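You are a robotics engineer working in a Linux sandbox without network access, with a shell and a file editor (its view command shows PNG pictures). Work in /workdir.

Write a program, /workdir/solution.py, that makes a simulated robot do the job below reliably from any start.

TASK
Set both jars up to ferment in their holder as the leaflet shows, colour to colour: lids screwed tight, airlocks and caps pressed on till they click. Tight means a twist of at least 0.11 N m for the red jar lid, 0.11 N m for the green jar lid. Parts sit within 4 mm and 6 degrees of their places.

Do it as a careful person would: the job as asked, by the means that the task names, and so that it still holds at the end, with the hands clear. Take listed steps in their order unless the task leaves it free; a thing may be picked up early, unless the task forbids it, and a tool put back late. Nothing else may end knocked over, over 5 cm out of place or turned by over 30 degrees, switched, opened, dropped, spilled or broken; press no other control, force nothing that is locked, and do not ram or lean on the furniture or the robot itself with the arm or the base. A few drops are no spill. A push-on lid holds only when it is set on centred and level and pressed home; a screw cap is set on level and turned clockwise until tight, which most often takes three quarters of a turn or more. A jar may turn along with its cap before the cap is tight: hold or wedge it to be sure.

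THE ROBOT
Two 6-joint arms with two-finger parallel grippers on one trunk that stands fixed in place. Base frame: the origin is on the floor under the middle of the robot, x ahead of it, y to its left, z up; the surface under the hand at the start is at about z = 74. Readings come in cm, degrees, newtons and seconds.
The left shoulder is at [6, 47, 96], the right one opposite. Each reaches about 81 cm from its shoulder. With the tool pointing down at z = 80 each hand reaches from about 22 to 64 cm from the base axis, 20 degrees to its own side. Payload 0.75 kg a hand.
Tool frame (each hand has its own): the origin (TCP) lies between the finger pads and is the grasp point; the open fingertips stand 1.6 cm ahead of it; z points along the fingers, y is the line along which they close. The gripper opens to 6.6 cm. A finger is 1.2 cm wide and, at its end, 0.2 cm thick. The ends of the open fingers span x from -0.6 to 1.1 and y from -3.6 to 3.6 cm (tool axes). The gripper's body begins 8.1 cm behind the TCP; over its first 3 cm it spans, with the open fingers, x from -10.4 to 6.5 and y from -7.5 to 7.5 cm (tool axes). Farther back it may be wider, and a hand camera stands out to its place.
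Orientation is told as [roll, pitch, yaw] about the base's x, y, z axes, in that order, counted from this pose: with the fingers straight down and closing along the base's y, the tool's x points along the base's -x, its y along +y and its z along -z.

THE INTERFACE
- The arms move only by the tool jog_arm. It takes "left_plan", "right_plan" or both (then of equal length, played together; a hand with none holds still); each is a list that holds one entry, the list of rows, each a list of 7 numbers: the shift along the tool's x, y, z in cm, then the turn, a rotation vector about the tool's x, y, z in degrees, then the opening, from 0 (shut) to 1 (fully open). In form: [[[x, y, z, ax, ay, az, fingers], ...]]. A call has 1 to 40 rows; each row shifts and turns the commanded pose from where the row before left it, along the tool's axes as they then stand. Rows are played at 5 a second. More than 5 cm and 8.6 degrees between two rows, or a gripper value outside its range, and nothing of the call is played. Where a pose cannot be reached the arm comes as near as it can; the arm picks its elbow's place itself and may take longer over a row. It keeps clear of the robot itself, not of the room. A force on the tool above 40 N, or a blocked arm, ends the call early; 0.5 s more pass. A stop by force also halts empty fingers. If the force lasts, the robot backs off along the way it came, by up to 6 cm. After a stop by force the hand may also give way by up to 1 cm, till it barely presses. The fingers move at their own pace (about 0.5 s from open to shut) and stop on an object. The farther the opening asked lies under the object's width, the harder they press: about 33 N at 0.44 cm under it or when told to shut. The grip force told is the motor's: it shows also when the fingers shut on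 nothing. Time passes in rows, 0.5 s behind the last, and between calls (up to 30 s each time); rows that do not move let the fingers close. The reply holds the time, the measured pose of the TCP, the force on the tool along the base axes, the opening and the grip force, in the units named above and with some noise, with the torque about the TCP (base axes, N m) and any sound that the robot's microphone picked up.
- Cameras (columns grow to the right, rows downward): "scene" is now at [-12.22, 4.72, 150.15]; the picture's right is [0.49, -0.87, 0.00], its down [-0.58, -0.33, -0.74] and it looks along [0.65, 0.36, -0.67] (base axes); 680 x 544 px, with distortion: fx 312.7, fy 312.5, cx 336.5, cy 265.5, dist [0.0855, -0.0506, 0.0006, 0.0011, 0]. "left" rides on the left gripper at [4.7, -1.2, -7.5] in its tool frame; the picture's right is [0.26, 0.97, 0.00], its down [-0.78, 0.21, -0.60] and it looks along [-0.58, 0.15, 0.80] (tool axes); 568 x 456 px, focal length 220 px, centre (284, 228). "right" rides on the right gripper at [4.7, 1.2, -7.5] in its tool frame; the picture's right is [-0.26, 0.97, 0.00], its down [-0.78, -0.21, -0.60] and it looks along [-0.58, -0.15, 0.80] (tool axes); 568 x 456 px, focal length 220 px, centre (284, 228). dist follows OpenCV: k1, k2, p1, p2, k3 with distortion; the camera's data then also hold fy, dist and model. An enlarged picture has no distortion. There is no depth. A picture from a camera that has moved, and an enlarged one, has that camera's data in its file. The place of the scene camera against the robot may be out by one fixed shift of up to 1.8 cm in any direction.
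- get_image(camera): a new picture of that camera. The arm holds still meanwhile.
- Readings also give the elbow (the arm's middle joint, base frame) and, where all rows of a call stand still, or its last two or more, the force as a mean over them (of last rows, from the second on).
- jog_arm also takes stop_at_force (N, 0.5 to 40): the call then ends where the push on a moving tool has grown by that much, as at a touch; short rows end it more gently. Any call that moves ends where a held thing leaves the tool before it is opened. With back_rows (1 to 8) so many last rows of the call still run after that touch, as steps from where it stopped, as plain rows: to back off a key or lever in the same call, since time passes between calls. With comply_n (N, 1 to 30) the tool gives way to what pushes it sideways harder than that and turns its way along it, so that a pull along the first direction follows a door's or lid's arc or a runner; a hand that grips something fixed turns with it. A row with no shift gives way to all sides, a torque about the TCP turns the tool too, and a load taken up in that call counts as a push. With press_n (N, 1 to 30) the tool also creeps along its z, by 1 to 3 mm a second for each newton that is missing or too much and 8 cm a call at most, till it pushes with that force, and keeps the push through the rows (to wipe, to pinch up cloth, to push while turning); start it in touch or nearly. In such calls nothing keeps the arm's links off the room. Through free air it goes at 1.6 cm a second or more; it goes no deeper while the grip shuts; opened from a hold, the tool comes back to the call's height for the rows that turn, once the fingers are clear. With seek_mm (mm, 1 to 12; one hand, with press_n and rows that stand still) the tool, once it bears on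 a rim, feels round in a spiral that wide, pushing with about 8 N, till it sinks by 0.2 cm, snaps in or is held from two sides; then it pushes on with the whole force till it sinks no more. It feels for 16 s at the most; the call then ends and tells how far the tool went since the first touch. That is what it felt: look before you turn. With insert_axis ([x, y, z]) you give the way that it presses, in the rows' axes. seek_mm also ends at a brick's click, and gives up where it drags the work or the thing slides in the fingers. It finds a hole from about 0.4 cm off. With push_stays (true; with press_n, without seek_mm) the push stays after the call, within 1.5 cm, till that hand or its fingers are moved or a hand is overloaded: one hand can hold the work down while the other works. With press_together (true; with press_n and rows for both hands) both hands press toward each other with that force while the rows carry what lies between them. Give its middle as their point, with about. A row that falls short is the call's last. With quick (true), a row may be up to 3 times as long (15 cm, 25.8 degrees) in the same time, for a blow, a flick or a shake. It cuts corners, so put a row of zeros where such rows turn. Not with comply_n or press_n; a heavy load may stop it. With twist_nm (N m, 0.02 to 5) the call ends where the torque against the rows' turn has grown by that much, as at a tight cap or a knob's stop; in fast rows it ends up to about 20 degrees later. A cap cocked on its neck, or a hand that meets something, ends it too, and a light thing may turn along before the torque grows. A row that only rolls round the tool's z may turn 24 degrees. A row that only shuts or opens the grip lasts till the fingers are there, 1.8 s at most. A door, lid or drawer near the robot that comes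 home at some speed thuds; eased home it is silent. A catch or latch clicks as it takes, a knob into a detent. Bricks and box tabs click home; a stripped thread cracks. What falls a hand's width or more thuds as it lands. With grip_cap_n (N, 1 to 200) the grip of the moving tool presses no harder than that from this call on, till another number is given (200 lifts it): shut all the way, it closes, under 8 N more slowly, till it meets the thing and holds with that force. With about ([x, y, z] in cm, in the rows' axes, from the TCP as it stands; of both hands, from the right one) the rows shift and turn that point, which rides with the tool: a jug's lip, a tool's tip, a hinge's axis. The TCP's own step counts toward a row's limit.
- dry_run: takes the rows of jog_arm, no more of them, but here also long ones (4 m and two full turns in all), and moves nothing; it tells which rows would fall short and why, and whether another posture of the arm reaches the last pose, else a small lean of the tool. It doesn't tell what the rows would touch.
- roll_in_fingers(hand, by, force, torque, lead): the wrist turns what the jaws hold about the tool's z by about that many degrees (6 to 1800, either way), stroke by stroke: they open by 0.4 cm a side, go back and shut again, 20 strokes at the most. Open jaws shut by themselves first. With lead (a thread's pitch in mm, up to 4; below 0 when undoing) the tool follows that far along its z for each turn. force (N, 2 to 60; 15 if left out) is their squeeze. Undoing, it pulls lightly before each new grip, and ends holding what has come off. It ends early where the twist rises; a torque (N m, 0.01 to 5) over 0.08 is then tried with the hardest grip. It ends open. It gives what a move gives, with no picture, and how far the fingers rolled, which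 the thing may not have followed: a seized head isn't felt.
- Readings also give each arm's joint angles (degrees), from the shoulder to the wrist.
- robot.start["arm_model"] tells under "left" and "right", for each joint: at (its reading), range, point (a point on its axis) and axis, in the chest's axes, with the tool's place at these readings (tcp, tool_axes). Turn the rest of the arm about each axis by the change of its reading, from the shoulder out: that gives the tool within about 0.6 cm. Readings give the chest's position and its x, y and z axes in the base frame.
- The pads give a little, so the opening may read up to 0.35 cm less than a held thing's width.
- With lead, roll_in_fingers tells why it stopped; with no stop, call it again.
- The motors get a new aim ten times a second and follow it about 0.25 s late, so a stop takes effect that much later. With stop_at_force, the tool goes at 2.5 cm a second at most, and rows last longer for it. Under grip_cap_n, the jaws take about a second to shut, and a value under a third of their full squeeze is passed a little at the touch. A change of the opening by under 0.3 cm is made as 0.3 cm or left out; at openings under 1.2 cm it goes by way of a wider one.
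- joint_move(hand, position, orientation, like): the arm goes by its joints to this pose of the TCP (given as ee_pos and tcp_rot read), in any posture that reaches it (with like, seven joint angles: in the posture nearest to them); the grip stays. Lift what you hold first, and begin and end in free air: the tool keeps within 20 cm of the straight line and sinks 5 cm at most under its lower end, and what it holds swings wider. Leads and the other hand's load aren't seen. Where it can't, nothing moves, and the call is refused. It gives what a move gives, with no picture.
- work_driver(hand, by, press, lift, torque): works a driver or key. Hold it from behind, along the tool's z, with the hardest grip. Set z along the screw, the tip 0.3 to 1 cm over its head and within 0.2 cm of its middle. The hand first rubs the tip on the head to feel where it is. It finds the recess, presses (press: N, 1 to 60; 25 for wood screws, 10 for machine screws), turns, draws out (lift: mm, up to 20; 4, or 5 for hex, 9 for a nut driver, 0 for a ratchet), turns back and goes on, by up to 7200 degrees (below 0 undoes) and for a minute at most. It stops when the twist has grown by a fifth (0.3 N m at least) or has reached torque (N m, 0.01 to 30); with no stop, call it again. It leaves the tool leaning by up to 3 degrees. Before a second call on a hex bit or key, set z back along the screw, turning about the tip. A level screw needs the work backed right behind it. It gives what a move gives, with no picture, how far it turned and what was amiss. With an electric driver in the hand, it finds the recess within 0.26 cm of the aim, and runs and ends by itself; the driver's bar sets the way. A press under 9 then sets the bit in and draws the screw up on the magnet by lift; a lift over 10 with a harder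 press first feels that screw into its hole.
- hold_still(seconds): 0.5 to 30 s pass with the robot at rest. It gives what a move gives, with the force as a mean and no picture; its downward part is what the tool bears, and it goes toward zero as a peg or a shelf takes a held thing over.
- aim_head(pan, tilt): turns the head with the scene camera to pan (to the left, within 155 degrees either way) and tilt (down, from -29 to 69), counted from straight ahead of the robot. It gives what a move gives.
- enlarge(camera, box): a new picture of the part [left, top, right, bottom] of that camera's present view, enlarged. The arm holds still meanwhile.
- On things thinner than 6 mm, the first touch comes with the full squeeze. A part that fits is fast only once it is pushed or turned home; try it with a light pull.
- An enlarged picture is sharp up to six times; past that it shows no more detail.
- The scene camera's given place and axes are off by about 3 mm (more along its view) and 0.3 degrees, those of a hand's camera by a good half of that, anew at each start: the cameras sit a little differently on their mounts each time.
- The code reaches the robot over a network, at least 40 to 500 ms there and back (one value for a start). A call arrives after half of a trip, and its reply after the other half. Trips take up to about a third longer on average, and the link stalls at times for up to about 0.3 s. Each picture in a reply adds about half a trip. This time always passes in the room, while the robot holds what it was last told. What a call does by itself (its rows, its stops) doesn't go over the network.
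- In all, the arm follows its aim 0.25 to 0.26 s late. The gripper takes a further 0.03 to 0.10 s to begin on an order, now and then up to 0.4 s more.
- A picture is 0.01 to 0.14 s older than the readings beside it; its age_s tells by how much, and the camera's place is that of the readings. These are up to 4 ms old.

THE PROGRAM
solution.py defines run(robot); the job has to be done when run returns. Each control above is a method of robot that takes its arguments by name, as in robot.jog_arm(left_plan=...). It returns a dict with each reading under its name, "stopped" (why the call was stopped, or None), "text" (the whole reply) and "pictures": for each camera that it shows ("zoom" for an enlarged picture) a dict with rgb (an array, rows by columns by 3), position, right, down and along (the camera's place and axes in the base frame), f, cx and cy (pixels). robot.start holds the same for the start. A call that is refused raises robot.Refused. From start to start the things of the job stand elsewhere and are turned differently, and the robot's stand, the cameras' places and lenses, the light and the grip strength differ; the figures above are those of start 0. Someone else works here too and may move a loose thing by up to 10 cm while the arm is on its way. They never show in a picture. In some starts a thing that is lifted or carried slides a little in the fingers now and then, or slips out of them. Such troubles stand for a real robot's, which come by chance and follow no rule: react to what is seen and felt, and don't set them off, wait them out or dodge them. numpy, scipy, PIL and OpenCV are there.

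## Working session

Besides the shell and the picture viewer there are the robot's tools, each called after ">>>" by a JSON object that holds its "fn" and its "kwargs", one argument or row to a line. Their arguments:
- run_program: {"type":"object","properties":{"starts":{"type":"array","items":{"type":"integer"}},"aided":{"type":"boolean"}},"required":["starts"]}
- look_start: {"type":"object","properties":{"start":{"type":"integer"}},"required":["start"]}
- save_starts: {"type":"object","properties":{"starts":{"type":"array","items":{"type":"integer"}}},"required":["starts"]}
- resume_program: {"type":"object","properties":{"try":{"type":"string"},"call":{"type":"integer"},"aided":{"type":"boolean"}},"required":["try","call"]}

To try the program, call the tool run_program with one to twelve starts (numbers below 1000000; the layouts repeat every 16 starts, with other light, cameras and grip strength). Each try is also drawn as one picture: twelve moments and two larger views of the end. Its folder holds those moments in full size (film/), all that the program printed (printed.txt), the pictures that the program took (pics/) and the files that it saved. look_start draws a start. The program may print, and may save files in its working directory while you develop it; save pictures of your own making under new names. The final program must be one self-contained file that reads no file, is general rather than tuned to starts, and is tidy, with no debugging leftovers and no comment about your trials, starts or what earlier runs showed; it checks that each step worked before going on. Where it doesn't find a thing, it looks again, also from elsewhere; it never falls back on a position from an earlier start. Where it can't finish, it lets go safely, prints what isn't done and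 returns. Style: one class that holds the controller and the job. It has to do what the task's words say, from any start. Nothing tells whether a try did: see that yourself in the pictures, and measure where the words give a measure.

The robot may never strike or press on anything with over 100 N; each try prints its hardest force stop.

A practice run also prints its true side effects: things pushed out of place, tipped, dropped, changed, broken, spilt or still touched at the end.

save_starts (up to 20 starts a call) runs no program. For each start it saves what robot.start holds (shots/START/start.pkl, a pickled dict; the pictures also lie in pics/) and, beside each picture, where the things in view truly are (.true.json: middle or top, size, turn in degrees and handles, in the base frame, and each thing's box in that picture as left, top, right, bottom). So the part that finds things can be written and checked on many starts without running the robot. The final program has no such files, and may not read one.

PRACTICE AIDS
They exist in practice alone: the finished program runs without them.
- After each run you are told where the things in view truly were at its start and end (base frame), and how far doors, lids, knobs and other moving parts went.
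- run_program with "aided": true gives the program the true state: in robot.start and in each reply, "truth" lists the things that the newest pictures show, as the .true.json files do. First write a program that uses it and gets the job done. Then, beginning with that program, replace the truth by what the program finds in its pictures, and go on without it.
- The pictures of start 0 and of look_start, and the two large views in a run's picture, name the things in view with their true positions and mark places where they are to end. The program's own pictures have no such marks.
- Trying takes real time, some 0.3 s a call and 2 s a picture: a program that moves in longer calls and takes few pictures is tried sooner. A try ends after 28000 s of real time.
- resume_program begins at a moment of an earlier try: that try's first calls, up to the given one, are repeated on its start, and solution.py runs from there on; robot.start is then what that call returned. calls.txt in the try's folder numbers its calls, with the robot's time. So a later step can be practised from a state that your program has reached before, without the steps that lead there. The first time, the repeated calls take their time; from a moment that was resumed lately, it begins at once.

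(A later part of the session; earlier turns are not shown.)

```bash
cd /workdir && ls dev dev/src && wc -l dev/src/*
```

```text
dev:
build.py
cal1.py
cal2.py
cal3.pkl
cal3.py
cal4.py
cal5.py
debug.py
e1.py
e10.py
e2.py
e3.py
e4.py
e5.py
e6.py
e7.py
e8.py
e9.py
ed.py
fit0.py
fits.py
lagview.py
lib0.py
lib1.py
lib2.py
m1.py
mk.sh
mos.py
p2.py
quant.py
sh.py
src
stiff.py
t_plan.py
t_survey.py
tabs.pkl
tmp.py
util.py
x1.py

dev/src:
a_geometry.py
b_vision.py
c_survey.py
d_plan.py
e_calib.py
f_job.py
   94 dev/src/a_geometry.py
  319 dev/src/b_vision.py
  139 dev/src/c_survey.py
  298 dev/src/d_plan.py
   75 dev/src/e_calib.py
  417 dev/src/f_job.py
 1342 total
```

```bash
cd /workdir && cat dev/src/f_job.py
```

```text
# ---------------------------------------------------------------- the controller and the job

JAR_WEIGHT = 3.3


class Fermenter:
    """Drives the arms through the leaflet's steps; a step that goes wrong raises RuntimeError and is tried anew."""

    def __init__(self, robot):
        self.robot, self.reading, self.clicked = robot, robot.start, False
        self.arms = {name: Record(name=name, aim=None, opening=FULL_OPENING, held=None, part=None, lens=None, gains=None,
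                                  errors=np.zeros(15), sightings=[], bias=np.zeros((2, 6)), balks=[]) for name in SHOULDER}
        self.left = self.arms["left"]
        self.world, self.holder, self.loose = None, None, []
        self.stacks = {colour: [] for colour in FILLING}

    # ---- moving

    def take_over(self, arm):
        """Makes the arm's command the pose in which it stands."""
        arm.aim = self.joints(arm)
        with suppress(self.robot.Refused):
            self.reading = self.robot.joint_move(hand=arm.name, position=self.reading[arm.name + "_ee_pos"],
                                                 orientation=self.reading[arm.name + "_tcp_rot"])

    def joints(self, arm):
        R = Rotation.from_euler("xyz", self.reading[arm.name + "_tcp_rot"], degrees=True).as_matrix() @ TOOL_DOWN
        return inverse(arm.name, np.array(self.reading[arm.name + "_ee_pos"]), R)

    def pose(self, arm):
        return pose_of(arm, self.joints(arm))

    def command(self, arm, aims):
        """Plays rows that take the arm's command through these joint angles."""
        rows, grip = [], 0.0 if arm.held else arm.opening / FULL_OPENING
        for aim in aims:
            step = step_between(arm, arm.aim, aim)
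            for q in between(arm.aim, aim, int(max(np.linalg.norm(step[:3]) / 4.5, np.linalg.norm(step[3:]) / 8)) + 1):
                rows.append([*step_between(arm, arm.aim, q).tolist(), grip])
                arm.aim = q
        for first in range(0, len(rows), 40):
            self.reading = self.robot.jog_arm(**{arm.name + "_plan": [rows[first:first + 40]]})
            self.clicked |= "snap" in self.reading["text"] or "click" in self.reading["text"]
            short = [told for name, told in self.reading.items() if "out of reach" in name]
            if short:
                arm.balks.append(self.joints(arm))
            if short or self.reading["stopped"]:
                reason = self.reading["stopped"] or short[0]
                self.take_over(arm)
                raise RuntimeError(f"the {arm.name} arm was stopped: {reason}")

    def move(self, arm, path, push=0.0, learn=0.0):
        """Takes the joints along the path, allowing for their friction and for a downward push of the tool.

        With learn, that share of the error at the end goes into the model of the friction.
        """
        start = last = self.joints(arm)
        push -= JAR_WEIGHT * (arm.held is not None and arm.held.kind == "jar")
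        way, aims = np.zeros(6), []
        for q in path:
            turning = abs(q - last) > 0.04
            way, last = np.where(turning, np.sign(q - last), way), np.where(turning, q, last)
            aims += [at - lag(arm, at, way) + yielding(arm, at, push) for at in ([q] if aims else [start, q])]
        self.command(arm, aims + aims[-1:])
        reached = self.joints(arm)
        error = np.clip(reached - path[-1], -0.6, 0.6) * ((reached - start) * way > 0.3)
        arm.bias += learn * error * [way > 0, way < 0]

    def slide(self, arm, p, R, step=1.0, **options):
        """Moves the tool along a straight line."""
        p0, R0 = self.pose(arm)
        turn = rotvec(R @ R0.T)
        shares = between(0, 1, int(max(np.linalg.norm(p - p0) / step, np.linalg.norm(turn) / 4)) + 1)
        self.move(arm, [joints_for(arm, p0 + (p - p0) * s, rotation(*turn * s) @ R0) for s in shares], **options)

    def shift(self, arm, offset, **options):
        p, R = self.pose(arm)
        self.slide(arm, p + offset, R, **options)

    def creep(self, arm, offset):
        """Shifts the command without turning it: the arm follows small shifts smoothly, small turns only in jerks."""
        p, R, _ = forward(arm.name, arm.aim)
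        self.command(arm, [inverse(arm.name, p + share * offset, R) for share in (0.5, 1, 1)])

    def swing_through(self, arm, corners):
        """Moves from corner to corner by the joints, easing in and out."""
        path = []
        for a, b in zip(corners, corners[1:]):
            count = int(np.linalg.norm((b - a) * [1, 1, 1, 0.4, 0.5, 0.4]) / (2.5 if arm.held else 3.5)) + 2
            path += [a + (b - a) * np.sin(angle) ** 2 for angle in between(0, np.pi / 2, count) if abs(b - a).max() > 0.1]
        self.move(arm, path + corners[-1:], learn=0.3)

    def travel(self, arm, goal, touching=()):
        room = 1.5 if len(arm.sightings) > 2 else 3.5
        self.swing_through(arm, plan_route(arm, self.world, self.joints(arm), goal, touching, room))

    def park(self, arm):
        start, place = self.joints(arm), PARKED[arm.name]
        goal = inverse(arm.name, place, tool_axes(bearing(place - SHOULDER[arm.name]), 25 * (arm.held is not None)))
        if abs(goal - start).max() < 3:
            return
        if self.world:
            self.travel(arm, goal)
        else:
            self.swing_through(arm, [start, start - [0, 6, 0, 0, 0, 0], goal])

    def set_fingers(self, arm, opening):
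        arm.held, arm.opening = None, opening
        self.command(arm, [arm.aim])

    # ---- seeing

    def survey(self):
        """Maps the table with the head camera, the arms being out of its way."""
        for arm in self.arms.values():
            self.park(arm)
        self.reading = self.robot.aim_head(pan=15, tilt=50)
        camera = camera_of(self.robot.get_image(camera="scene")["pictures"]["scene"])
        corners = project(camera, np.array([(x, y, TABLE) for x in (19, 50, 82) for y in (-32, 15, 64)] + [(78, 60, 87)]))
        low, high, tile = np.maximum(corners.min(0) - 8, 0), np.minimum(corners.max(0) + 8, camera.size), np.array([200, 160])
        columns, rows = (np.linspace(a, b - size, int(np.ceil((b - a - 20) / (size - 20)))).astype(int).tolist()
                         for a, b, size in zip(low, high, tile))
        tiles = [self.robot.enlarge(camera="scene", box=[x, y, x + 200, y + 160])["pictures"]["zoom"]
                 for x in columns for y in rows]
        wanted = [(kind, own_colour(kind, colour)) for colour, stack in self.stacks.items() for kind in list(PARTS)[len(stack):]]
        table = read_table(mosaic(tiles), wanted, lambda holder: [])
        if table.holder is None:
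            raise RuntimeError("the holder is not to be seen")
        self.holder = table.holder
        self.world = Record(things=[table.holder] + table.things, leaflets=table.leaflets, clutter=table.clutter)
        self.world.ground = [middle(thing) for thing in self.world.things]
        self.loose = [thing for thing in table.things if thing.kind in PARTS]

    def look(self, arm, points=None):
        """A view from the hand camera, enlarged round the points, with the fingers taken out."""
        box = [0, 0, *map(int, arm.lens.size)] if points is None else frame_round(hand_camera(arm, self.joints(arm)), points)
        picture = self.robot.enlarge(camera=arm.name, box=box)["pictures"]["zoom"]
        told = camera_of(picture)
        R = Rotation.from_matrix(told.axes.T @ arm.lens.axes).as_matrix()
        q = inverse(arm.name, told.eye - R @ arm.lens.eye, R)
        camera = Record(**{**vars(hand_camera(arm, q)), "f": told.f, "centre": told.centre, "size": told.size, "q": q})
        view = make_view(camera, picture["rgb"], white_balance(picture["rgb"]) if arm.gains is None else arm.gains)
        p, R = pose_of(arm, q)
        fingers = [hull_mask(view, finger_points(self.reading[arm.name + "_opening"], side) @ R.T + p, int(view.f / 40))
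                   for side in (-1, 1)]
        grey = np.ptp(view.image, axis=2) < 14 + 0.12 * view.image.max(2)
        dark = cv2.morphologyEx(((view.image.max(2) < 85) & grey).astype(np.uint8), cv2.MORPH_OPEN, np.ones((3, 3)))
        hide(view, cv2.dilate(dark * (fingers[0] | fingers[1]), np.ones((7, 7))) > 0)
        return view

    def calibrate(self, arm):
        """Learns how far the arm truly is from its readings, by looking at the mapped things from all sides."""
        self.reading, gains = self.robot.hold_still(seconds=0.5), []
        p, R, _ = forward(arm.name, self.joints(arm))
        arm.lens = camera_of(self.robot.get_image(camera=arm.name)["pictures"][arm.name])
        arm.lens.eye, arm.lens.axes = (arm.lens.eye - p) @ R, arm.lens.axes @ R
        for q in calibration_poses(arm, self.world, 8):
            self.travel(arm, q)
            view = self.look(arm)
            gains.append(white_balance(view.rgb))
            near = [thing for thing in self.world.things
                    if np.linalg.norm(thing.p - view.eye) < 45 and in_frame(view, middle(thing)[None], 0)[0]]
            doubt = 1 / (1 + len(arm.sightings)) ** 0.7
            result = fit(view, near, doubt * np.array([1.5, 1.5, 1.5, 4, 4, 4]), view.eye, tries=int(9000 * doubt))
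            if result.quality > 0.5:
                points = np.vstack([outline(thing, view.eye)[0][::6] for thing in near])
                seen = (points - view.eye) @ result.turn.T + view.eye + result.shift
                arm.sightings.append((view.q, points[shows(view, seen)], project(view, seen[shows(view, seen)])))
                arm.errors = solve_errors(arm)
        arm.gains = np.median(gains, axis=0)
        if len(arm.sightings) < 4:
            arm.errors, arm.sightings = np.zeros(15), []
            raise RuntimeError(f"the {arm.name} hand's camera does not see what the head saw")

    def find(self, arm, thing):
        """Looks closely at a thing that should rest in view and puts its place right; returns the correction."""
        view = self.look(arm, surroundings(thing, 1.5))
        result = fit(view, [thing], np.array([0.5, 0.5, 0.15, 0, 0, 4 * is_lying(thing)]), middle(thing))
        if result.quality < 0.55:
            raise RuntimeError(f"the {name_of(thing)} is not where it was")
        thing.p, thing.R = result.thing.p, result.thing.R
        return np.linalg.norm(result.shift)

    def measure(self, colour, close=False):
        """Finds, in one picture, how the held part sits in the fingers and where the mouth for it is.

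        From close above, the part hides most of the mouth, and the picture mainly tells its place to the side.
        """
        arm, base = self.left, self.base(colour)
        held = placed(arm.held, *self.pose(arm))
        rim = self.mouth(colour) + circle(radius(base) + 0.8 if base.kind in SHAPES else 5.5, -0.8 - 2 * close, 12)[0]
        view = self.look(arm, np.vstack([surroundings(held, 0.6), rim]))
        p, R = pose_of(arm, view.q)
        yaw = bearing(R[:, 1]) - 90
        result = fit(view, [placed(arm.held, p, R)], np.array([0.3, 0.15, 0.3, 1.5, 3, 0]), p + R[:, 2], yaw)
        if result.quality < 0.45:
            raise RuntimeError(f"the {name_of(held)} does not sit in the fingers as it should")
        arm.held = placed(result.thing, -p @ R, R.T)
        hide(view, silhouette(view, result.thing, 4))
        spread = [0.02, 0.15, 0.02, 0, 0, 0] if close else [0.4, 0.4, 0.2, 0.5, 0.5, base.kind == "holder"]
        result = fit(view, [base], np.array(spread), self.mouth(colour), yaw)
        if result.quality > 0.45:
            for thing in self.stacks[colour] or [base]:
                thing.p = thing.p + result.shift
        elif not close:
            raise RuntimeError(f"the {name_of(base)} is not where it was")

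    # ---- the stacks

    def base(self, colour):
        """The thing whose mouth takes the next part of this colour."""
        kind = PARTS[list(PARTS)[len(self.stacks[colour])]].base
        return next(thing for thing in [self.holder] + self.stacks[colour] if thing.kind == kind)

    def mouth(self, colour):
        return mouth_of(self.base(colour), colour)

    # ---- handling

    def pick(self, part, grasp):
        arm, kind = grasp.arm, PARTS[part.kind]
        self.set_fingers(arm, grasp.hold.opening)
        p, R = aim_at(grasp, part)
        back = stand_off(part.kind, R)
        self.travel(arm, joints_for(arm, p + back, R))
        if self.find(arm, part) > 0.6:
            self.slide(arm, aim_at(grasp, part)[0] + back, R)
            self.find(arm, part)
        p, R = aim_at(grasp, part)
        self.slide(arm, p + 0.3 * back, R, learn=0.5)
        self.slide(arm, p, R, step=0.4, learn=0.3)
        note("grasp error", self.pose(arm)[0] - p, "force", self.reading[arm.name + "_ft_force"])
        p, R = self.pose(arm)
        arm.held, arm.part = placed(part, -p @ R, R.T), part
        arm.held.p[1] = 0.0
        self.command(arm, [arm.aim])
        note("width", self.reading[arm.name + "_opening"])
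        if abs(self.reading[arm.name + "_opening"] - kind.width) > 0.45:
            self.set_fingers(arm, grasp.hold.opening)
            self.shift(arm, back)
            raise RuntimeError(f"the fingers missed the {name_of(part)}")
        self.world.things = [thing for thing in self.world.things if thing is not part]
        self.shift(arm, 3 * UP)

    def put_down(self, arm, spot, release):
        """Sets the held part on the table."""
        part, hold = arm.part, Record(tilt=release.hold.tilt, held=arm.held)
        p, R = grasp_pose(hold, spot, release.turn)
        self.travel(arm, joints_for(arm, p + 2.5 * UP, R))
        self.slide(arm, p - 0.1 * UP, R, step=0.4)
        self.let_go(arm, release.hold.opening)
        part.p, part.R = spot.p, spot.R
        self.world.things.append(part)
        self.shift(arm, stand_off(part.kind, R))

    def let_go(self, arm, opening):
        self.move(arm, [self.joints(arm)])
        self.set_fingers(arm, opening)

    def ferry(self, part, plan):
        arm = plan.grasp.arm
        if arm is not self.left:
            self.park(self.left)
            if not arm.sightings:
                self.calibrate(arm)
        self.pick(part, plan.grasp)
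        self.put_down(arm, plan.spot, plan.release)
        self.find(arm, part)
        if arm is not self.left:
            self.park(arm)

    def hover(self, colour, seating):
        """The pose that has the held part upright over its mouth, both in sight of the hand camera."""
        held = self.left.held
        over = make_thing(held.kind, None, self.mouth(colour) + PARTS[held.kind].gap * UP)
        return grasp_pose(Record(tilt=seating.hold.tilt, held=held), over, seating.turn)

    def miss(self, colour):
        """The way from the held part's foot to its mouth."""
        return self.mouth(colour) - foot_at(self.left, self.joints(self.left))

    def depth(self, colour):
        return self.miss(colour)[2]

    def line_up(self, colour, seating):
        """Brings the held part, coming down from above, upright and square over its mouth and close to it."""
        arm = self.left
        for _ in range(4):
            p, R = self.hover(colour, seating)
            self.slide(arm, p + 1.2 * UP, R)
            self.slide(arm, p, R, step=0.4)
            self.measure(colour)
            lean = np.degrees(span(self.pose(arm)[1] @ arm.held.R[:, 2]))
            note("miss", self.miss(colour), "lean %.1f" % lean)
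            if span(self.miss(colour)) < 0.35 and lean < 1.5:
                break
        for _ in range(4):
            for _ in range(20):
                miss = self.miss(colour) + (0.35 - PARTS[arm.held.kind].entry) * UP
                if miss[2] > -0.1 and span(miss) < 0.035:
                    break
                self.creep(arm, np.r_[np.clip(0.8 * miss[:2], -0.15, 0.15), np.clip(miss[2], -0.3, 0)])
                note("  creep", self.miss(colour))
            self.measure(colour, close=True)
            note("close miss", self.miss(colour))
            if span(self.miss(colour)) < 0.06:
                return

    def insert(self, colour):
        """Lowers the lined-up part in small steps until it rests on something; tells whether it went in."""
        kind, behind = PARTS[self.left.held.kind], 0.0
        while behind < 0.35 and self.depth(colour) < kind.reach + 0.1:
            before = self.depth(colour)
            step = 0.15 if before < kind.entry + 0.4 else 0.3
            self.creep(self.left, -step * UP)
            behind = max(0.0, behind + 0.85 * step - (self.depth(colour) - before))
            note("  sink", self.miss(colour), "behind %.2f" % behind, self.reading["left_ft_force"])
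        return self.depth(colour) > kind.reach - 0.3

    def press_home(self, colour):
        """Pushes the held part straight down, harder and harder, until it clicks."""
        arm, self.clicked = self.left, False
        start, R = self.pose(arm)
        for push in (4, 8, 12, 16, 20, 24):
            self.slide(arm, np.r_[start[:2], self.pose(arm)[0][2] - 0.1], R, push=push)
            note("push", push, "depth %.2f" % self.depth(colour), self.pose(arm)[0] - start, self.reading["left_ft_force"])
            if self.clicked:
                return

    def screw(self, colour, seating):
        """Turns the lid clockwise, stroke by stroke, pressing on it so that the jar stays put."""
        arm, turn, turned = self.left, seating.turn, 0.0
        hold, foot = Record(tilt=seating.hold.tilt, held=arm.held), foot_at(arm, self.joints(arm))
        foot[2] = self.mouth(colour)[2] - PARTS["lid"].sink

        def arc(start, end):
            lid = make_thing("lid", None, foot - min(turned / 900, 0.6) * UP)
            return [joints_for(arm, *grasp_pose(hold, lid, at)) for at in between(start, end, int(abs(end - start) / 6) + 1)]

        while turned < 760:
            self.move(arm, arc(turn, seating.arc[1]), push=5 if turned < 400 else 12)
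            turned += turn - seating.arc[1]
            note("turned %.0f depth %.2f" % (turned, self.depth(colour)), self.reading["left_torque"], self.reading["left_ft_force"], self.reading["left_opening"])
            if turned < 760:
                self.let_go(arm, FULL_OPENING)
                self.move(arm, arc(seating.arc[1], seating.arc[0]))
                arm.held, turn = hold.held, seating.arc[0]
                self.command(arm, [arm.aim])

    def seat(self, colour, seating):
        arm, part = self.left, self.left.part
        p, R = self.hover(colour, seating)
        self.travel(arm, joints_for(arm, p + 1.2 * UP, R), self.stacks[colour] + [self.holder])
        for _ in range(4):
            self.line_up(colour, seating)
            if self.insert(colour):
                break
            self.shift(arm, (self.depth(colour) + 0.6) * UP, step=0.4)
        else:
            raise RuntimeError(f"the {name_of(part)} does not go in")
        if part.kind == "lid":
            self.screw(colour, seating)
        elif part.kind in ("airlock", "cap"):
            self.press_home(colour)
        self.let_go(arm, min(PARTS[part.kind].width + PARTS[part.kind].release, FULL_OPENING))
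        part.p, part.R = self.mouth(colour) - PARTS[part.kind].seated * UP, np.eye(3)
        self.world.things.append(part)
        self.shift(arm, 2.5 * UP, step=0.6)
        self.set_fingers(arm, FULL_OPENING)
        self.shift(arm, stand_off(part.kind, self.pose(arm)[1]) - 1.5 * UP)
        self.confirm(colour, part)
        self.loose = [thing for thing in self.loose if thing is not part]
        self.stacks[colour].append(part)

    def confirm(self, colour, part):
        view = self.look(self.left, surroundings(part, 2.5))
        result = fit(view, [part], np.array([0.3, 0.3, 0.3, 3, 3, 0]), middle(part))
        hide(view, silhouette(view, result.thing, 3))
        fit(view, [self.base(colour)], np.array([0.3, 0.3, 0.3, 1, 1, 0]), self.mouth(colour))

    def install(self, kind, colour):
        """Fetches the next part of this colour, by way of a handier place if need be, and seats it."""
        parts = [thing for thing in self.loose if thing.kind == kind and thing.colour == own_colour(kind, colour)]
        if not parts:
            raise RuntimeError(f"no {kind} for the {colour} jar is to be seen")
        seatings = plan_seatings(self.left, self.world, parts[0], self.mouth(colour), self.stacks[colour] + [self.holder])
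        if not seatings:
            raise RuntimeError(f"the arm cannot bring the {kind} to the {colour} jar")
        plan, part = min(((plan_direct(self.left, self.world, part, seatings), part) for part in parts),
                         key=lambda option: option[0].cost)
        if plan.cost > seatings[0].cost + 7:
            detour = plan_ferry(self.arms, self.world, part, seatings)
            if detour.cost < plan.cost:
                self.ferry(part, detour)
                plan = plan_direct(self.left, self.world, part, seatings)
        if plan.cost == np.inf:
            raise RuntimeError(f"neither hand can get at the {name_of(part)}")
        note("tilt", plan.seating.hold.tilt, "cost %.1f" % plan.cost)
        self.pick(part, plan.grasp)
        self.seat(colour, plan.seating)

    def run(self):
        if not self.world:
            for arm in self.arms.values():
                self.take_over(arm)
            self.survey()
            self.calibrate(self.left)
        order = sorted(FILLING, key=lambda colour: -span(mouth_of(self.holder, colour) - SHOULDER["left"]))
        for step, kind in enumerate(PARTS):
            for colour in order:
                if len(self.stacks[colour]) == step:
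                    self.install(kind, colour)
        self.park(self.left)


def run(robot):
    Fermenter(robot).run()
```

```bash
cd /workdir && cat dev/src/a_geometry.py dev/src/b_vision.py
```

```text
"""Sets two jars up to ferment: jars, weights, lids, airlocks, floats and caps, in that order.

The head camera maps the table. Each arm is calibrated against that map with its hand camera,
which then guides every grasp and every fit. Lengths are in cm, angles in degrees.
"""
from contextlib import suppress
from types import SimpleNamespace as Record

import cv2
import numpy as np
from scipy.optimize import least_squares
from scipy.spatial.transform import Rotation

# ---------------------------------------------------------------- geometry and kinematics

UP = np.array([0.0, 0.0, 1.0])
TABLE = 74.0
TOOL_DOWN = np.diag([-1.0, 1.0, -1.0])
SHOULDER = {"left": np.array([6.0, 47.0, 96.0]), "right": np.array([6.0, -47.0, 96.0])}
UPPER_ARM, FOREARM, HAND = np.hypot(30, 6), 30.0, 20.0
ELBOW_RISE = np.degrees(np.arctan2(30, 6))
JOINT_LOW = np.array([-150, -80, 22, -160, 14, -165])
JOINT_HIGH = np.array([150, 66, 165, 160, 118, 165])


def unit(v):
    return v / np.maximum(np.linalg.norm(v, axis=-1, keepdims=True), 1e-12)


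def rotation(*vector):
    return cv2.Rodrigues(np.radians(np.array(vector, float)))[0]


def rotvec(R):
    return np.degrees(Rotation.from_matrix(R).as_rotvec())


def bearing(v):
    return np.degrees(np.arctan2(v[1], v[0]))


def heading(angle):
    return np.array([np.cos(np.radians(angle)), np.sin(np.radians(angle)), 0.0])


def span(v):
    """Horizontal length."""
    return np.hypot(v[..., 0], v[..., 1])


def swing(a, b):
    """The smallest rotation that takes the unit vector a to b."""
    axis = np.cross(a, b)
    return rotation(*unit(axis) * np.degrees(np.arctan2(np.linalg.norm(axis), a @ b)))


def tool_axes(azimuth, tilt):
    """Fingers down, then raised by tilt towards azimuth; they close along a level line."""
    return rotation(0, 0, azimuth) @ rotation(0, -tilt, 0) @ TOOL_DOWN


def forward(hand, q):
    """Tool place, tool axes and Jacobian (per degree) for the six joint angles."""
    shoulder, waist = SHOULDER[hand], rotation(0, 0, q[0])
    elbow = shoulder + UPPER_ARM * (waist @ rotation(0, q[1] - ELBOW_RISE, 0))[:, 0]
    forearm = waist @ rotation(0, q[1] + q[2] - 90, 0)
    wrist = elbow + FOREARM * forearm[:, 0]
    bent = forearm @ rotation(-q[3], 0, 0) @ rotation(0, q[4], 0)
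    R = bent @ rotation(-q[5], 0, 0) @ rotation(0, -90, 0) @ TOOL_DOWN
    p = wrist + HAND * R[:, 2]
    axes = np.array([UP, waist[:, 1], waist[:, 1], -forearm[:, 0], bent[:, 1], -bent[:, 0]])
    levers = p - np.array([shoulder, shoulder, elbow, wrist, wrist, wrist])
    return p, R, np.vstack([np.radians(np.cross(axes, levers)).T, axes.T])


def inverse(hand, p, R):
    """Joint angles for a tool pose; beyond its reach the arm comes out straight."""
    wrist = p - HAND * R[:, 2] - SHOULDER[hand]
    cosine = (wrist @ wrist - UPPER_ARM ** 2 - FOREARM ** 2) / (2 * UPPER_ARM * FOREARM)
    bend = np.arccos(np.clip(cosine, -1, 1))
    rise = np.degrees(np.arctan2(wrist[2], span(wrist))
                      + np.arctan2(FOREARM * np.sin(bend), UPPER_ARM + FOREARM * np.cos(bend)))
    bend = np.degrees(bend)
    forearm = rotation(0, 0, bearing(wrist)) @ rotation(0, bend - rise, 0)
    M = forearm.T @ R @ TOOL_DOWN @ rotation(0, 90, 0)
    turns = np.degrees([-np.arctan2(M[1, 0], -M[2, 0]), np.arccos(np.clip(M[0, 0], -1, 1)),
                        -np.arctan2(M[0, 1], M[0, 2])])
    return np.r_[bearing(wrist), ELBOW_RISE - rise, bend + 90 - ELBOW_RISE, turns]


def joint_margin(q):
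    return min(np.min(q - JOINT_LOW), np.min(JOINT_HIGH - q))


# ---------------------------------------------------------------- the things and their looks

# Round things stand on their origin, with z as their axis. profile: (radius, height) of the outside;
# rings: sharp circular edges; paint: (radius, height, colour) samples, None being the thing's own colour.
SHAPES = {
    "jar": Record(profile=[(2.93, 0.4), (2.93, 9.0), (2.58, 10.3), (2.58, 11.52)],
                  rings=[(2.58, 11.52), (2.22, 11.52), (2.85, 0.1)],
                  paint=[(1.5, 7.4, None), (1.3, 6.4, None), (2.4, 11.52, "pale")]),
    "weight": Record(profile=[(2.05, 0), (2.05, 1.1), (0.7, 1.1), (0.7, 2.0), (0.8, 2.65), (0.6, 2.9)],
                     rings=[(2.03, 0), (2.05, 1.1), (0.8, 2.65)], paint=[(1.7, 0.8, "pale"), (0.4, 2.2, "pale")]),
    "lid": Record(profile=[(2.92, 0), (2.92, 1.6), (2.83, 1.76), (1.09, 1.76), (1.09, 2.88)],
                  rings=[(2.91, 0.04), (2.83, 1.75), (1.09, 1.77), (1.09, 2.87), (0.51, 2.88)],
                  paint=[(2.5, 0.4, None), (2.4, 1.4, None), (0.7, 2.5, "dark")]),
    "airlock": Record(profile=[(0.36, 0), (0.5, 0.2), (0.5, 1.4), (0.9, 1.4), (1.66, 2.15), (1.66, 2.45),
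                               (1.6, 2.45), (1.6, 6.8)],
                      rings=[(0.38, 0.03), (0.9, 1.4), (1.66, 2.15), (1.66, 2.45), (1.6, 6.8)],
                      paint=[(0.2, 0.6, None), (1.2, 2.6, None), (1.2, 4.4, None), (1.2, 6.2, None)]),
    "float": Record(profile=[(1.0, 0), (1.0, 3.18)], rings=[(1.0, 0.05), (1.0, 3.18)],
                    paint=[(0.4, 1.4, "pale"), (0.6, 3.1, "pale"), (0.3, 3.1, "pale")]),
    "cap": Record(profile=[(2.0, 0.1), (2.0, 1.3)], rings=[(2.0, 0.12), (2.0, 1.3)],
                  paint=[(1.6, 0.4, None), (1.4, 1.2, None)]),
}
# Wooden blocks: half length, half width, height; holes: distance from the middle and radius.
BLOCKS = {"holder": Record(size=(10.5, 5.0, 3.0), pitch=5.5, bore=3.05),
          "rack": Record(size=(6.0, 2.5, 2.0), pitch=3.5, bore=0.55)}
LEAFLET = Record(lean=27.0, height=26.5, depth=19.5)
COLOURS = ["red", "green", "beet", "bean", "pale", "dark", "wood"]
FILLING = {"red": "beet", "green": "bean"}
SLOPES = 8


def make_thing(kind, colour, p, R=np.eye(3)):
    return Record(kind=kind, colour=colour, p=np.array(p, float), R=R)


def moved(thing, shift, turn=np.eye(3), pivot=0.0):
    return make_thing(thing.kind, thing.colour, turn @ (thing.p - pivot) + pivot + shift, turn @ thing.R)


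def placed(thing, p, R):
    """The thing, given in the frame with this origin and these axes."""
    return moved(thing, p, R)


def own_colour(kind, colour):
    return None if kind in ("weight", "float") else colour


def name_of(thing):
    return f"{thing.colour} {thing.kind}" if thing.colour else thing.kind


def height(thing):
    return BLOCKS[thing.kind].size[2] if thing.kind in BLOCKS else SHAPES[thing.kind].profile[-1][1]


def radius(thing):
    return max(r for r, _ in SHAPES[thing.kind].profile)


def point_on(thing, level):
    return thing.p + level * thing.R[:, 2]


def middle(thing):
    return point_on(thing, height(thing) / 2)


def is_lying(thing):
    return abs(thing.R[2, 2]) < 0.7


def circle(r, z, count, x=0.0):
    """Points and tangents."""
    angle = (np.arange(count) + 0.5) * 2 * np.pi / count
    c, s = np.cos(angle), np.sin(angle)
    return np.c_[x + r * c, r * s, np.full(count, z)], np.c_[-s, c, np.zeros(count)]


def segment(a, b, step):
    """Points and tangents."""
    a, b = np.array(a, float), np.array(b, float)
    count = max(2, int(np.linalg.norm(b - a) / step))
    return a + np.outer((np.arange(count) + 0.5) / count, b - a), np.tile(b - a, (count, 1))


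def outline(thing, eye):
    """Points and tangents of the edges of a thing that show from eye."""
    eye = thing.R.T @ (eye - thing.p)
    if thing.kind in BLOCKS:
        block = BLOCKS[thing.kind]
        corners = np.array([(-1, -1, 1), (1, -1, 1), (1, 1, 1), (-1, 1, 1)]) * block.size
        parts = [segment(corners[i - 1], corners[i], 0.4) for i in range(4)]
        parts += [circle(block.bore, block.size[2], int(12 + 16 * block.bore), side * block.pitch) for side in (-1, 1)]
        points, tangents = map(np.vstack, zip(*parts))
    else:
        shape = SHAPES[thing.kind]
        parts = [circle(r, z, int(np.clip(32 * r, 16, 64))) for r, z in shape.rings]
        for (r0, z0), (r1, z1) in zip(shape.profile, shape.profile[1:]):
            cosine = (r0 + (r1 - r0) * (eye[2] - z0) / (z1 - z0)) / span(eye) if z1 - z0 > 0.6 else 1.0
            for side in (-1, 1) if abs(cosine) < 0.97 else ():
                out = heading(bearing(eye) + side * np.degrees(np.arccos(cosine)))
                parts.append(segment(r0 * out + z0 * UP, r1 * out + z1 * UP, 0.2))
        points, tangents = map(np.vstack, zip(*parts))
        rays = points[:, None] + unit(eye - points)[:, None] * np.geomspace(0.1, 8, 16)[:, None]
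        radii, levels = np.array(shape.profile).T
        seen = (span(rays) > np.interp(rays[..., 2], levels, radii, left=0, right=0) - 0.02).all(1)
        points, tangents = points[seen], tangents[seen]
    return points @ thing.R.T + thing.p, tangents @ thing.R.T


def paint(thing):
    """Points of a thing and the colour (index) that a picture should show at each."""
    if thing.kind in BLOCKS:
        block = BLOCKS[thing.kind]
        x, y, z = np.array(block.size) - [0.6, 0.6, 0]
        patches = [(segment((-x, y, z), (x, y, z), 2)[0], "wood"), (segment((0, -y, z), (0, y, z), 1)[0], "wood")]
        for side, colour in ((-1, "red"), (1, "green")):
            if thing.kind == "holder":
                patches.append((segment((2.7 * side, -4, z), (8.3 * side, -4, z), 0.4)[0], colour))
            else:
                patches.append((circle(0.15, z, 6, side * block.pitch)[0], "dark"))
    else:
        own = FILLING[thing.colour] if thing.kind == "jar" else thing.colour
        patches = [(circle(r, z, int(5 + 5 * r))[0], colour or own) for r, z, colour in SHAPES[thing.kind].paint]
    points = np.vstack([points for points, _ in patches]) @ thing.R.T + thing.p
    return points, np.concatenate([np.full(len(points), COLOURS.index(colour)) for points, colour in patches])


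# ---------------------------------------------------------------- pictures

def project(camera, points):
    local = (np.atleast_2d(points) - camera.eye) @ camera.axes.T
    return camera.f * local[:, :2] / np.maximum(local[:, 2:], 0.1) + camera.centre


def back_project(camera, pixels, level):
    rays = np.c_[(np.atleast_2d(pixels) - camera.centre) / camera.f, np.ones(len(pixels))] @ camera.axes
    return camera.eye + rays * (level - camera.eye[2]) / np.minimum(rays[:, 2:], -1e-3)


def pixel_motion(camera, points, pivot):
    """How the points' pixels follow a shift and a turn about pivot (points x 2 x 6)."""
    local = (points - camera.eye) @ camera.axes.T
    depth = np.maximum(local[:, 2, None, None], 0.1)
    shift = camera.f / depth * (camera.axes[:2] - local[:, :2, None] / depth * camera.axes[2])
    return np.concatenate([shift, np.radians(np.cross((points - pivot)[:, None], shift))], axis=2)


def camera_of(picture):
    return Record(eye=np.array(picture["position"], float), f=float(picture["f"]),
                  axes=np.array([picture["right"], picture["down"], picture["along"]], float),
                  centre=np.array([picture["cx"], picture["cy"]]) - 0.5, size=np.array(picture["rgb"].shape[1::-1]))


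def white_balance(rgb):
    """Gains that give the table's wood its usual colour and brightness."""
    hue, saturation, value = cv2.split(cv2.cvtColor(rgb.astype(np.float32), cv2.COLOR_RGB2HSV))
    wood = (hue > 14) & (hue < 45) & (saturation > 0.3) & (value > 50)
    if wood.mean() < 0.05:
        return np.ones(3, np.float32)
    return (np.array([153, 108, 72]) / np.median(rgb[wood], axis=0)).astype(np.float32)


def make_view(camera, rgb, gains):
    """A picture with its cues: one map for each slope of edge and for each colour."""
    view = Record(**vars(camera), rgb=rgb, blurred={})
    view.image = cv2.GaussianBlur(rgb * gains, (0, 0), 1.0)
    view.light = cv2.GaussianBlur(view.image, (0, 0), 6) + 20
    view.hidden = ~cv2.erode(rgb.any(2).astype(np.uint8), np.ones((5, 5))).astype(bool)
    dx, dy = (opponent(cv2.Sobel(view.image, -1, *order) / 4 / view.light) for order in ((1, 0), (0, 1)))
    xx, yy, xy = (dx * dx).sum(2), (dy * dy).sum(2), (dx * dy).sum(2)
    slope, strength = np.arctan2(2 * xy, xx - yy), np.minimum(np.sqrt(xx + yy) / 0.12, 1)
    cues = [strength * np.clip(4 * np.cos(slope - np.float32(2 * np.pi * k / SLOPES)) - 2.6, 0, 1) for k in range(SLOPES)]
    hue, saturation, value = cv2.split(cv2.cvtColor(view.image, cv2.COLOR_RGB2HSV))
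    hue, lit = (hue + 120) % 360 - 120, value > 15
    cues += [lit & (abs(hue) < 12) & (saturation > 0.45), lit & (abs(hue - 120) < 32) & (saturation > 0.25),
             lit & (abs(hue + 9) < 25) & (saturation > 0.15), lit & (abs(hue - 68) < 24) & (saturation > 0.15),
             (saturation < 0.27) & (value > 85), value < np.maximum(62, 0.5 * view.light.max(2)),
             (abs(hue - 30) < 15) & (saturation > 0.25)]
    view.cues = (np.dstack(cues) * 255).astype(np.uint8)
    return view


def opponent(rgb):
    return rgb @ np.array([[1 / 3, 1.5, 0], [1 / 3, -1.5, 1], [1 / 3, 0, -1]], np.float32)


def colour_map(view, colour):
    return view.cues[..., SLOPES + COLOURS.index(colour)] > 0


def silhouette(view, thing, margin):
    points = outline(thing, view.eye)[0]
    return hull_mask(view, np.vstack([points, points - height(thing) * UP]) if thing.kind in BLOCKS else points, margin)


def hull_mask(view, points, margin):
    hull = cv2.convexHull(np.clip(project(view, points), -5000, 5000).astype(np.int32))
    mask = cv2.fillConvexPoly(np.zeros(view.hidden.shape, np.uint8), hull, 1)
    return cv2.polylines(mask, [hull], True, 1, 2 * margin + 1) > 0


def hide(view, mask):
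    """Takes a region out of the evidence."""
    view.hidden = view.hidden | mask
    view.blurred = {}


def sample(view, blur, pixels, channels):
    """Cues (0 to 1) at the pixels; what is hidden or outside the picture counts as doubtful."""
    if blur not in view.blurred:
        cues = np.pad(np.where(view.hidden[..., None], 90, view.cues), ((1, 1), (1, 1), (0, 0)), constant_values=90)
        view.blurred[blur] = cv2.GaussianBlur(cues, (0, 0), blur)
    column, row = np.moveaxis(np.clip(pixels + 1.5, 0, view.size + 1).astype(int), -1, 0)
    return view.blurred[blur][row, column, channels] / 255


def in_frame(camera, points, margin):
    pixels = project(camera, points)
    inside = ((pixels >= margin) & (pixels < camera.size - margin)).all(1)
    return inside & ((points - camera.eye) @ camera.axes[2] > 1)


def shows(view, points):
    seen = in_frame(view, points, 4)
    column, row = project(view, points[seen]).astype(int).T
    seen[seen] = ~view.hidden[row, column]
    return seen


def edge_model(view, things, pivot):
    """The things' visible edge points, with their pixels, normals and pixel motions."""
    points, tangents = map(np.vstack, zip(*[outline(thing, view.eye) for thing in things]))
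    motion = pixel_motion(view, points, pivot)
    normals = unit(np.einsum("nij,nj->ni", motion[..., :3], tangents))[:, ::-1] * [1, -1]
    return points, project(view, points), normals, motion


def template(view, things, most):
    """Points of the things, the cue that each should meet, and its weight."""
    points, _, normals, _ = edge_model(view, things, things[0].p)
    spots, colours = map(np.concatenate, zip(*[paint(thing) for thing in things]))
    slopes = np.round(np.arctan2(normals[:, 1], normals[:, 0]) * SLOPES / np.pi).astype(int) % SLOPES
    edges = np.flatnonzero(in_frame(view, points, -20))
    edges = edges[::len(edges) // most + 1]
    weights = np.r_[np.full(len(edges), 0.6 / max(len(edges), 1)), np.full(len(spots), 0.4 / len(spots))]
    return np.vstack([points[edges], spots]), np.r_[slopes[edges], SLOPES + colours], weights


def search(view, things, freedom, pivot, tries):
    """The shift and turn about pivot, within about twice its freedom, that lays the things best on the cues."""
    points, channels, weights = template(view, things, 250)
    pixels = project(view, points).astype(np.float32)
    motion = (pixel_motion(view, points, pivot) @ freedom).astype(np.float32)
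    random, best, scatter = np.random.default_rng(0), np.zeros(6), np.eye(6)
    for count in (tries, tries // 3, tries // 3, tries // 3, tries // 3):
        guesses = np.vstack([best, random.standard_normal((count, 6)) @ np.linalg.cholesky(scatter).T + best])
        flow = (guesses.astype(np.float32) @ motion.reshape(-1, 6).T).reshape(len(guesses), -1, 2)
        wander = np.median(flow.std(0))
        blur = 6 if wander > 20 else 3 if wander > 7 else 1.5
        scores = sample(view, blur, pixels + flow, channels) @ weights - 0.003 * (guesses ** 2).sum(1)
        elite = guesses[np.argsort(-scores)[:16]]
        best = elite[0]
        scatter = (elite - best).T @ (elite - best) / len(elite) + np.eye(6) / 900
    return freedom @ best


def edge_offsets(view, pixels, normals, reach):
    """Distance along each normal to the likeliest edge nearby, and that edge's strength."""
    steps = np.arange(-2 * reach - 2, 2 * reach + 2.1, 0.5)

    def along(image, aside):
        at = (pixels + aside * normals[:, ::-1] * [1, -1])[:, None] + normals[:, None] * steps[:, None]
        return cv2.remap(image, at.astype(np.float32), None, cv2.INTER_LINEAR, borderMode=cv2.BORDER_REPLICATE)

    colour = sum(along(view.image, aside) for aside in (-1.5, 0, 1.5)) / 3
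    strength = np.linalg.norm(opponent((colour[:, 4:] - colour[:, :-4]) / along(view.light, 0)[:, 2:-2]), axis=2)
    before, here, after = strength[:, :-2], strength[:, 1:-1], strength[:, 2:]
    steps = steps[3:-3]
    merit = ((here >= before) & (here > after)) * np.minimum(here, 0.3) * np.exp(-0.5 * (steps / reach) ** 2)
    pick = np.arange(len(pixels)), merit.argmax(1)
    peak = 0.25 * (before - after)[pick] / np.minimum((before - 2 * here + after)[pick], -1e-6)
    return steps[pick[1]] + np.clip(peak, -0.5, 0.5), np.where(merit[pick] > 0, here[pick], 0)


def fit(view, things, spread, pivot, yaw=0.0, tries=1200):
    """Fits the things, as one body, to the picture's edges.

    spread says how far they may shift along and turn about (at pivot) the base axes turned by yaw. The result
    holds the moved things, that shift and turn, and a quality from 0 to 1: how much of their edges and colours
    the picture confirms.
    """
    freedom = np.kron(np.eye(2), rotation(0, 0, yaw)) * np.maximum(spread, 1e-3)
    stiffness = np.linalg.inv(freedom @ freedom.T)
    change = search(view, things, freedom, pivot, tries) if tries else np.zeros(6)
    shift, turn = change[:3], rotation(*change[3:])
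    result = Record(things=things, shift=shift, turn=turn, quality=0.0, thing=things[0])
    for reach in (5, 4, 3, 2, 2, 1.5):
        points, pixels, normals, motion = edge_model(view, [moved(t, shift, turn, pivot) for t in things], pivot + shift)
        seen = shows(view, points)
        if seen.sum() < 20:
            return result
        slope = np.einsum("ni,nij->nj", normals[seen], motion[seen])
        offset, strength = edge_offsets(view, pixels[seen], normals[seen], reach)
        step = np.zeros(6)
        for _ in range(6):
            weight = np.minimum(strength / 0.1, 1) / (1 + (3 * (offset - slope @ step) / reach) ** 2) / 4
            step = np.linalg.solve(slope.T * weight @ slope + stiffness,
                                   slope.T * weight @ offset - stiffness @ np.r_[shift, rotvec(turn)])
        shift, turn = shift + step[:3], rotation(*step[3:]) @ turn
    things = [moved(t, shift, turn, pivot) for t in things]
    spots, colours = map(np.concatenate, zip(*[paint(thing) for thing in things]))
    met = (abs(offset - slope @ step) < 1.3) & (strength > 0.03)
    painted = sample(view, 1.5, project(view, spots), SLOPES + colours)[shows(view, spots)]
    quality = 0.6 * met.sum() / (len(met) + 0.15 * (~seen).sum()) + 0.4 * painted.sum() / (len(painted) + 1)
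    return Record(things=things, shift=shift, turn=turn, quality=quality, thing=things[0])
```

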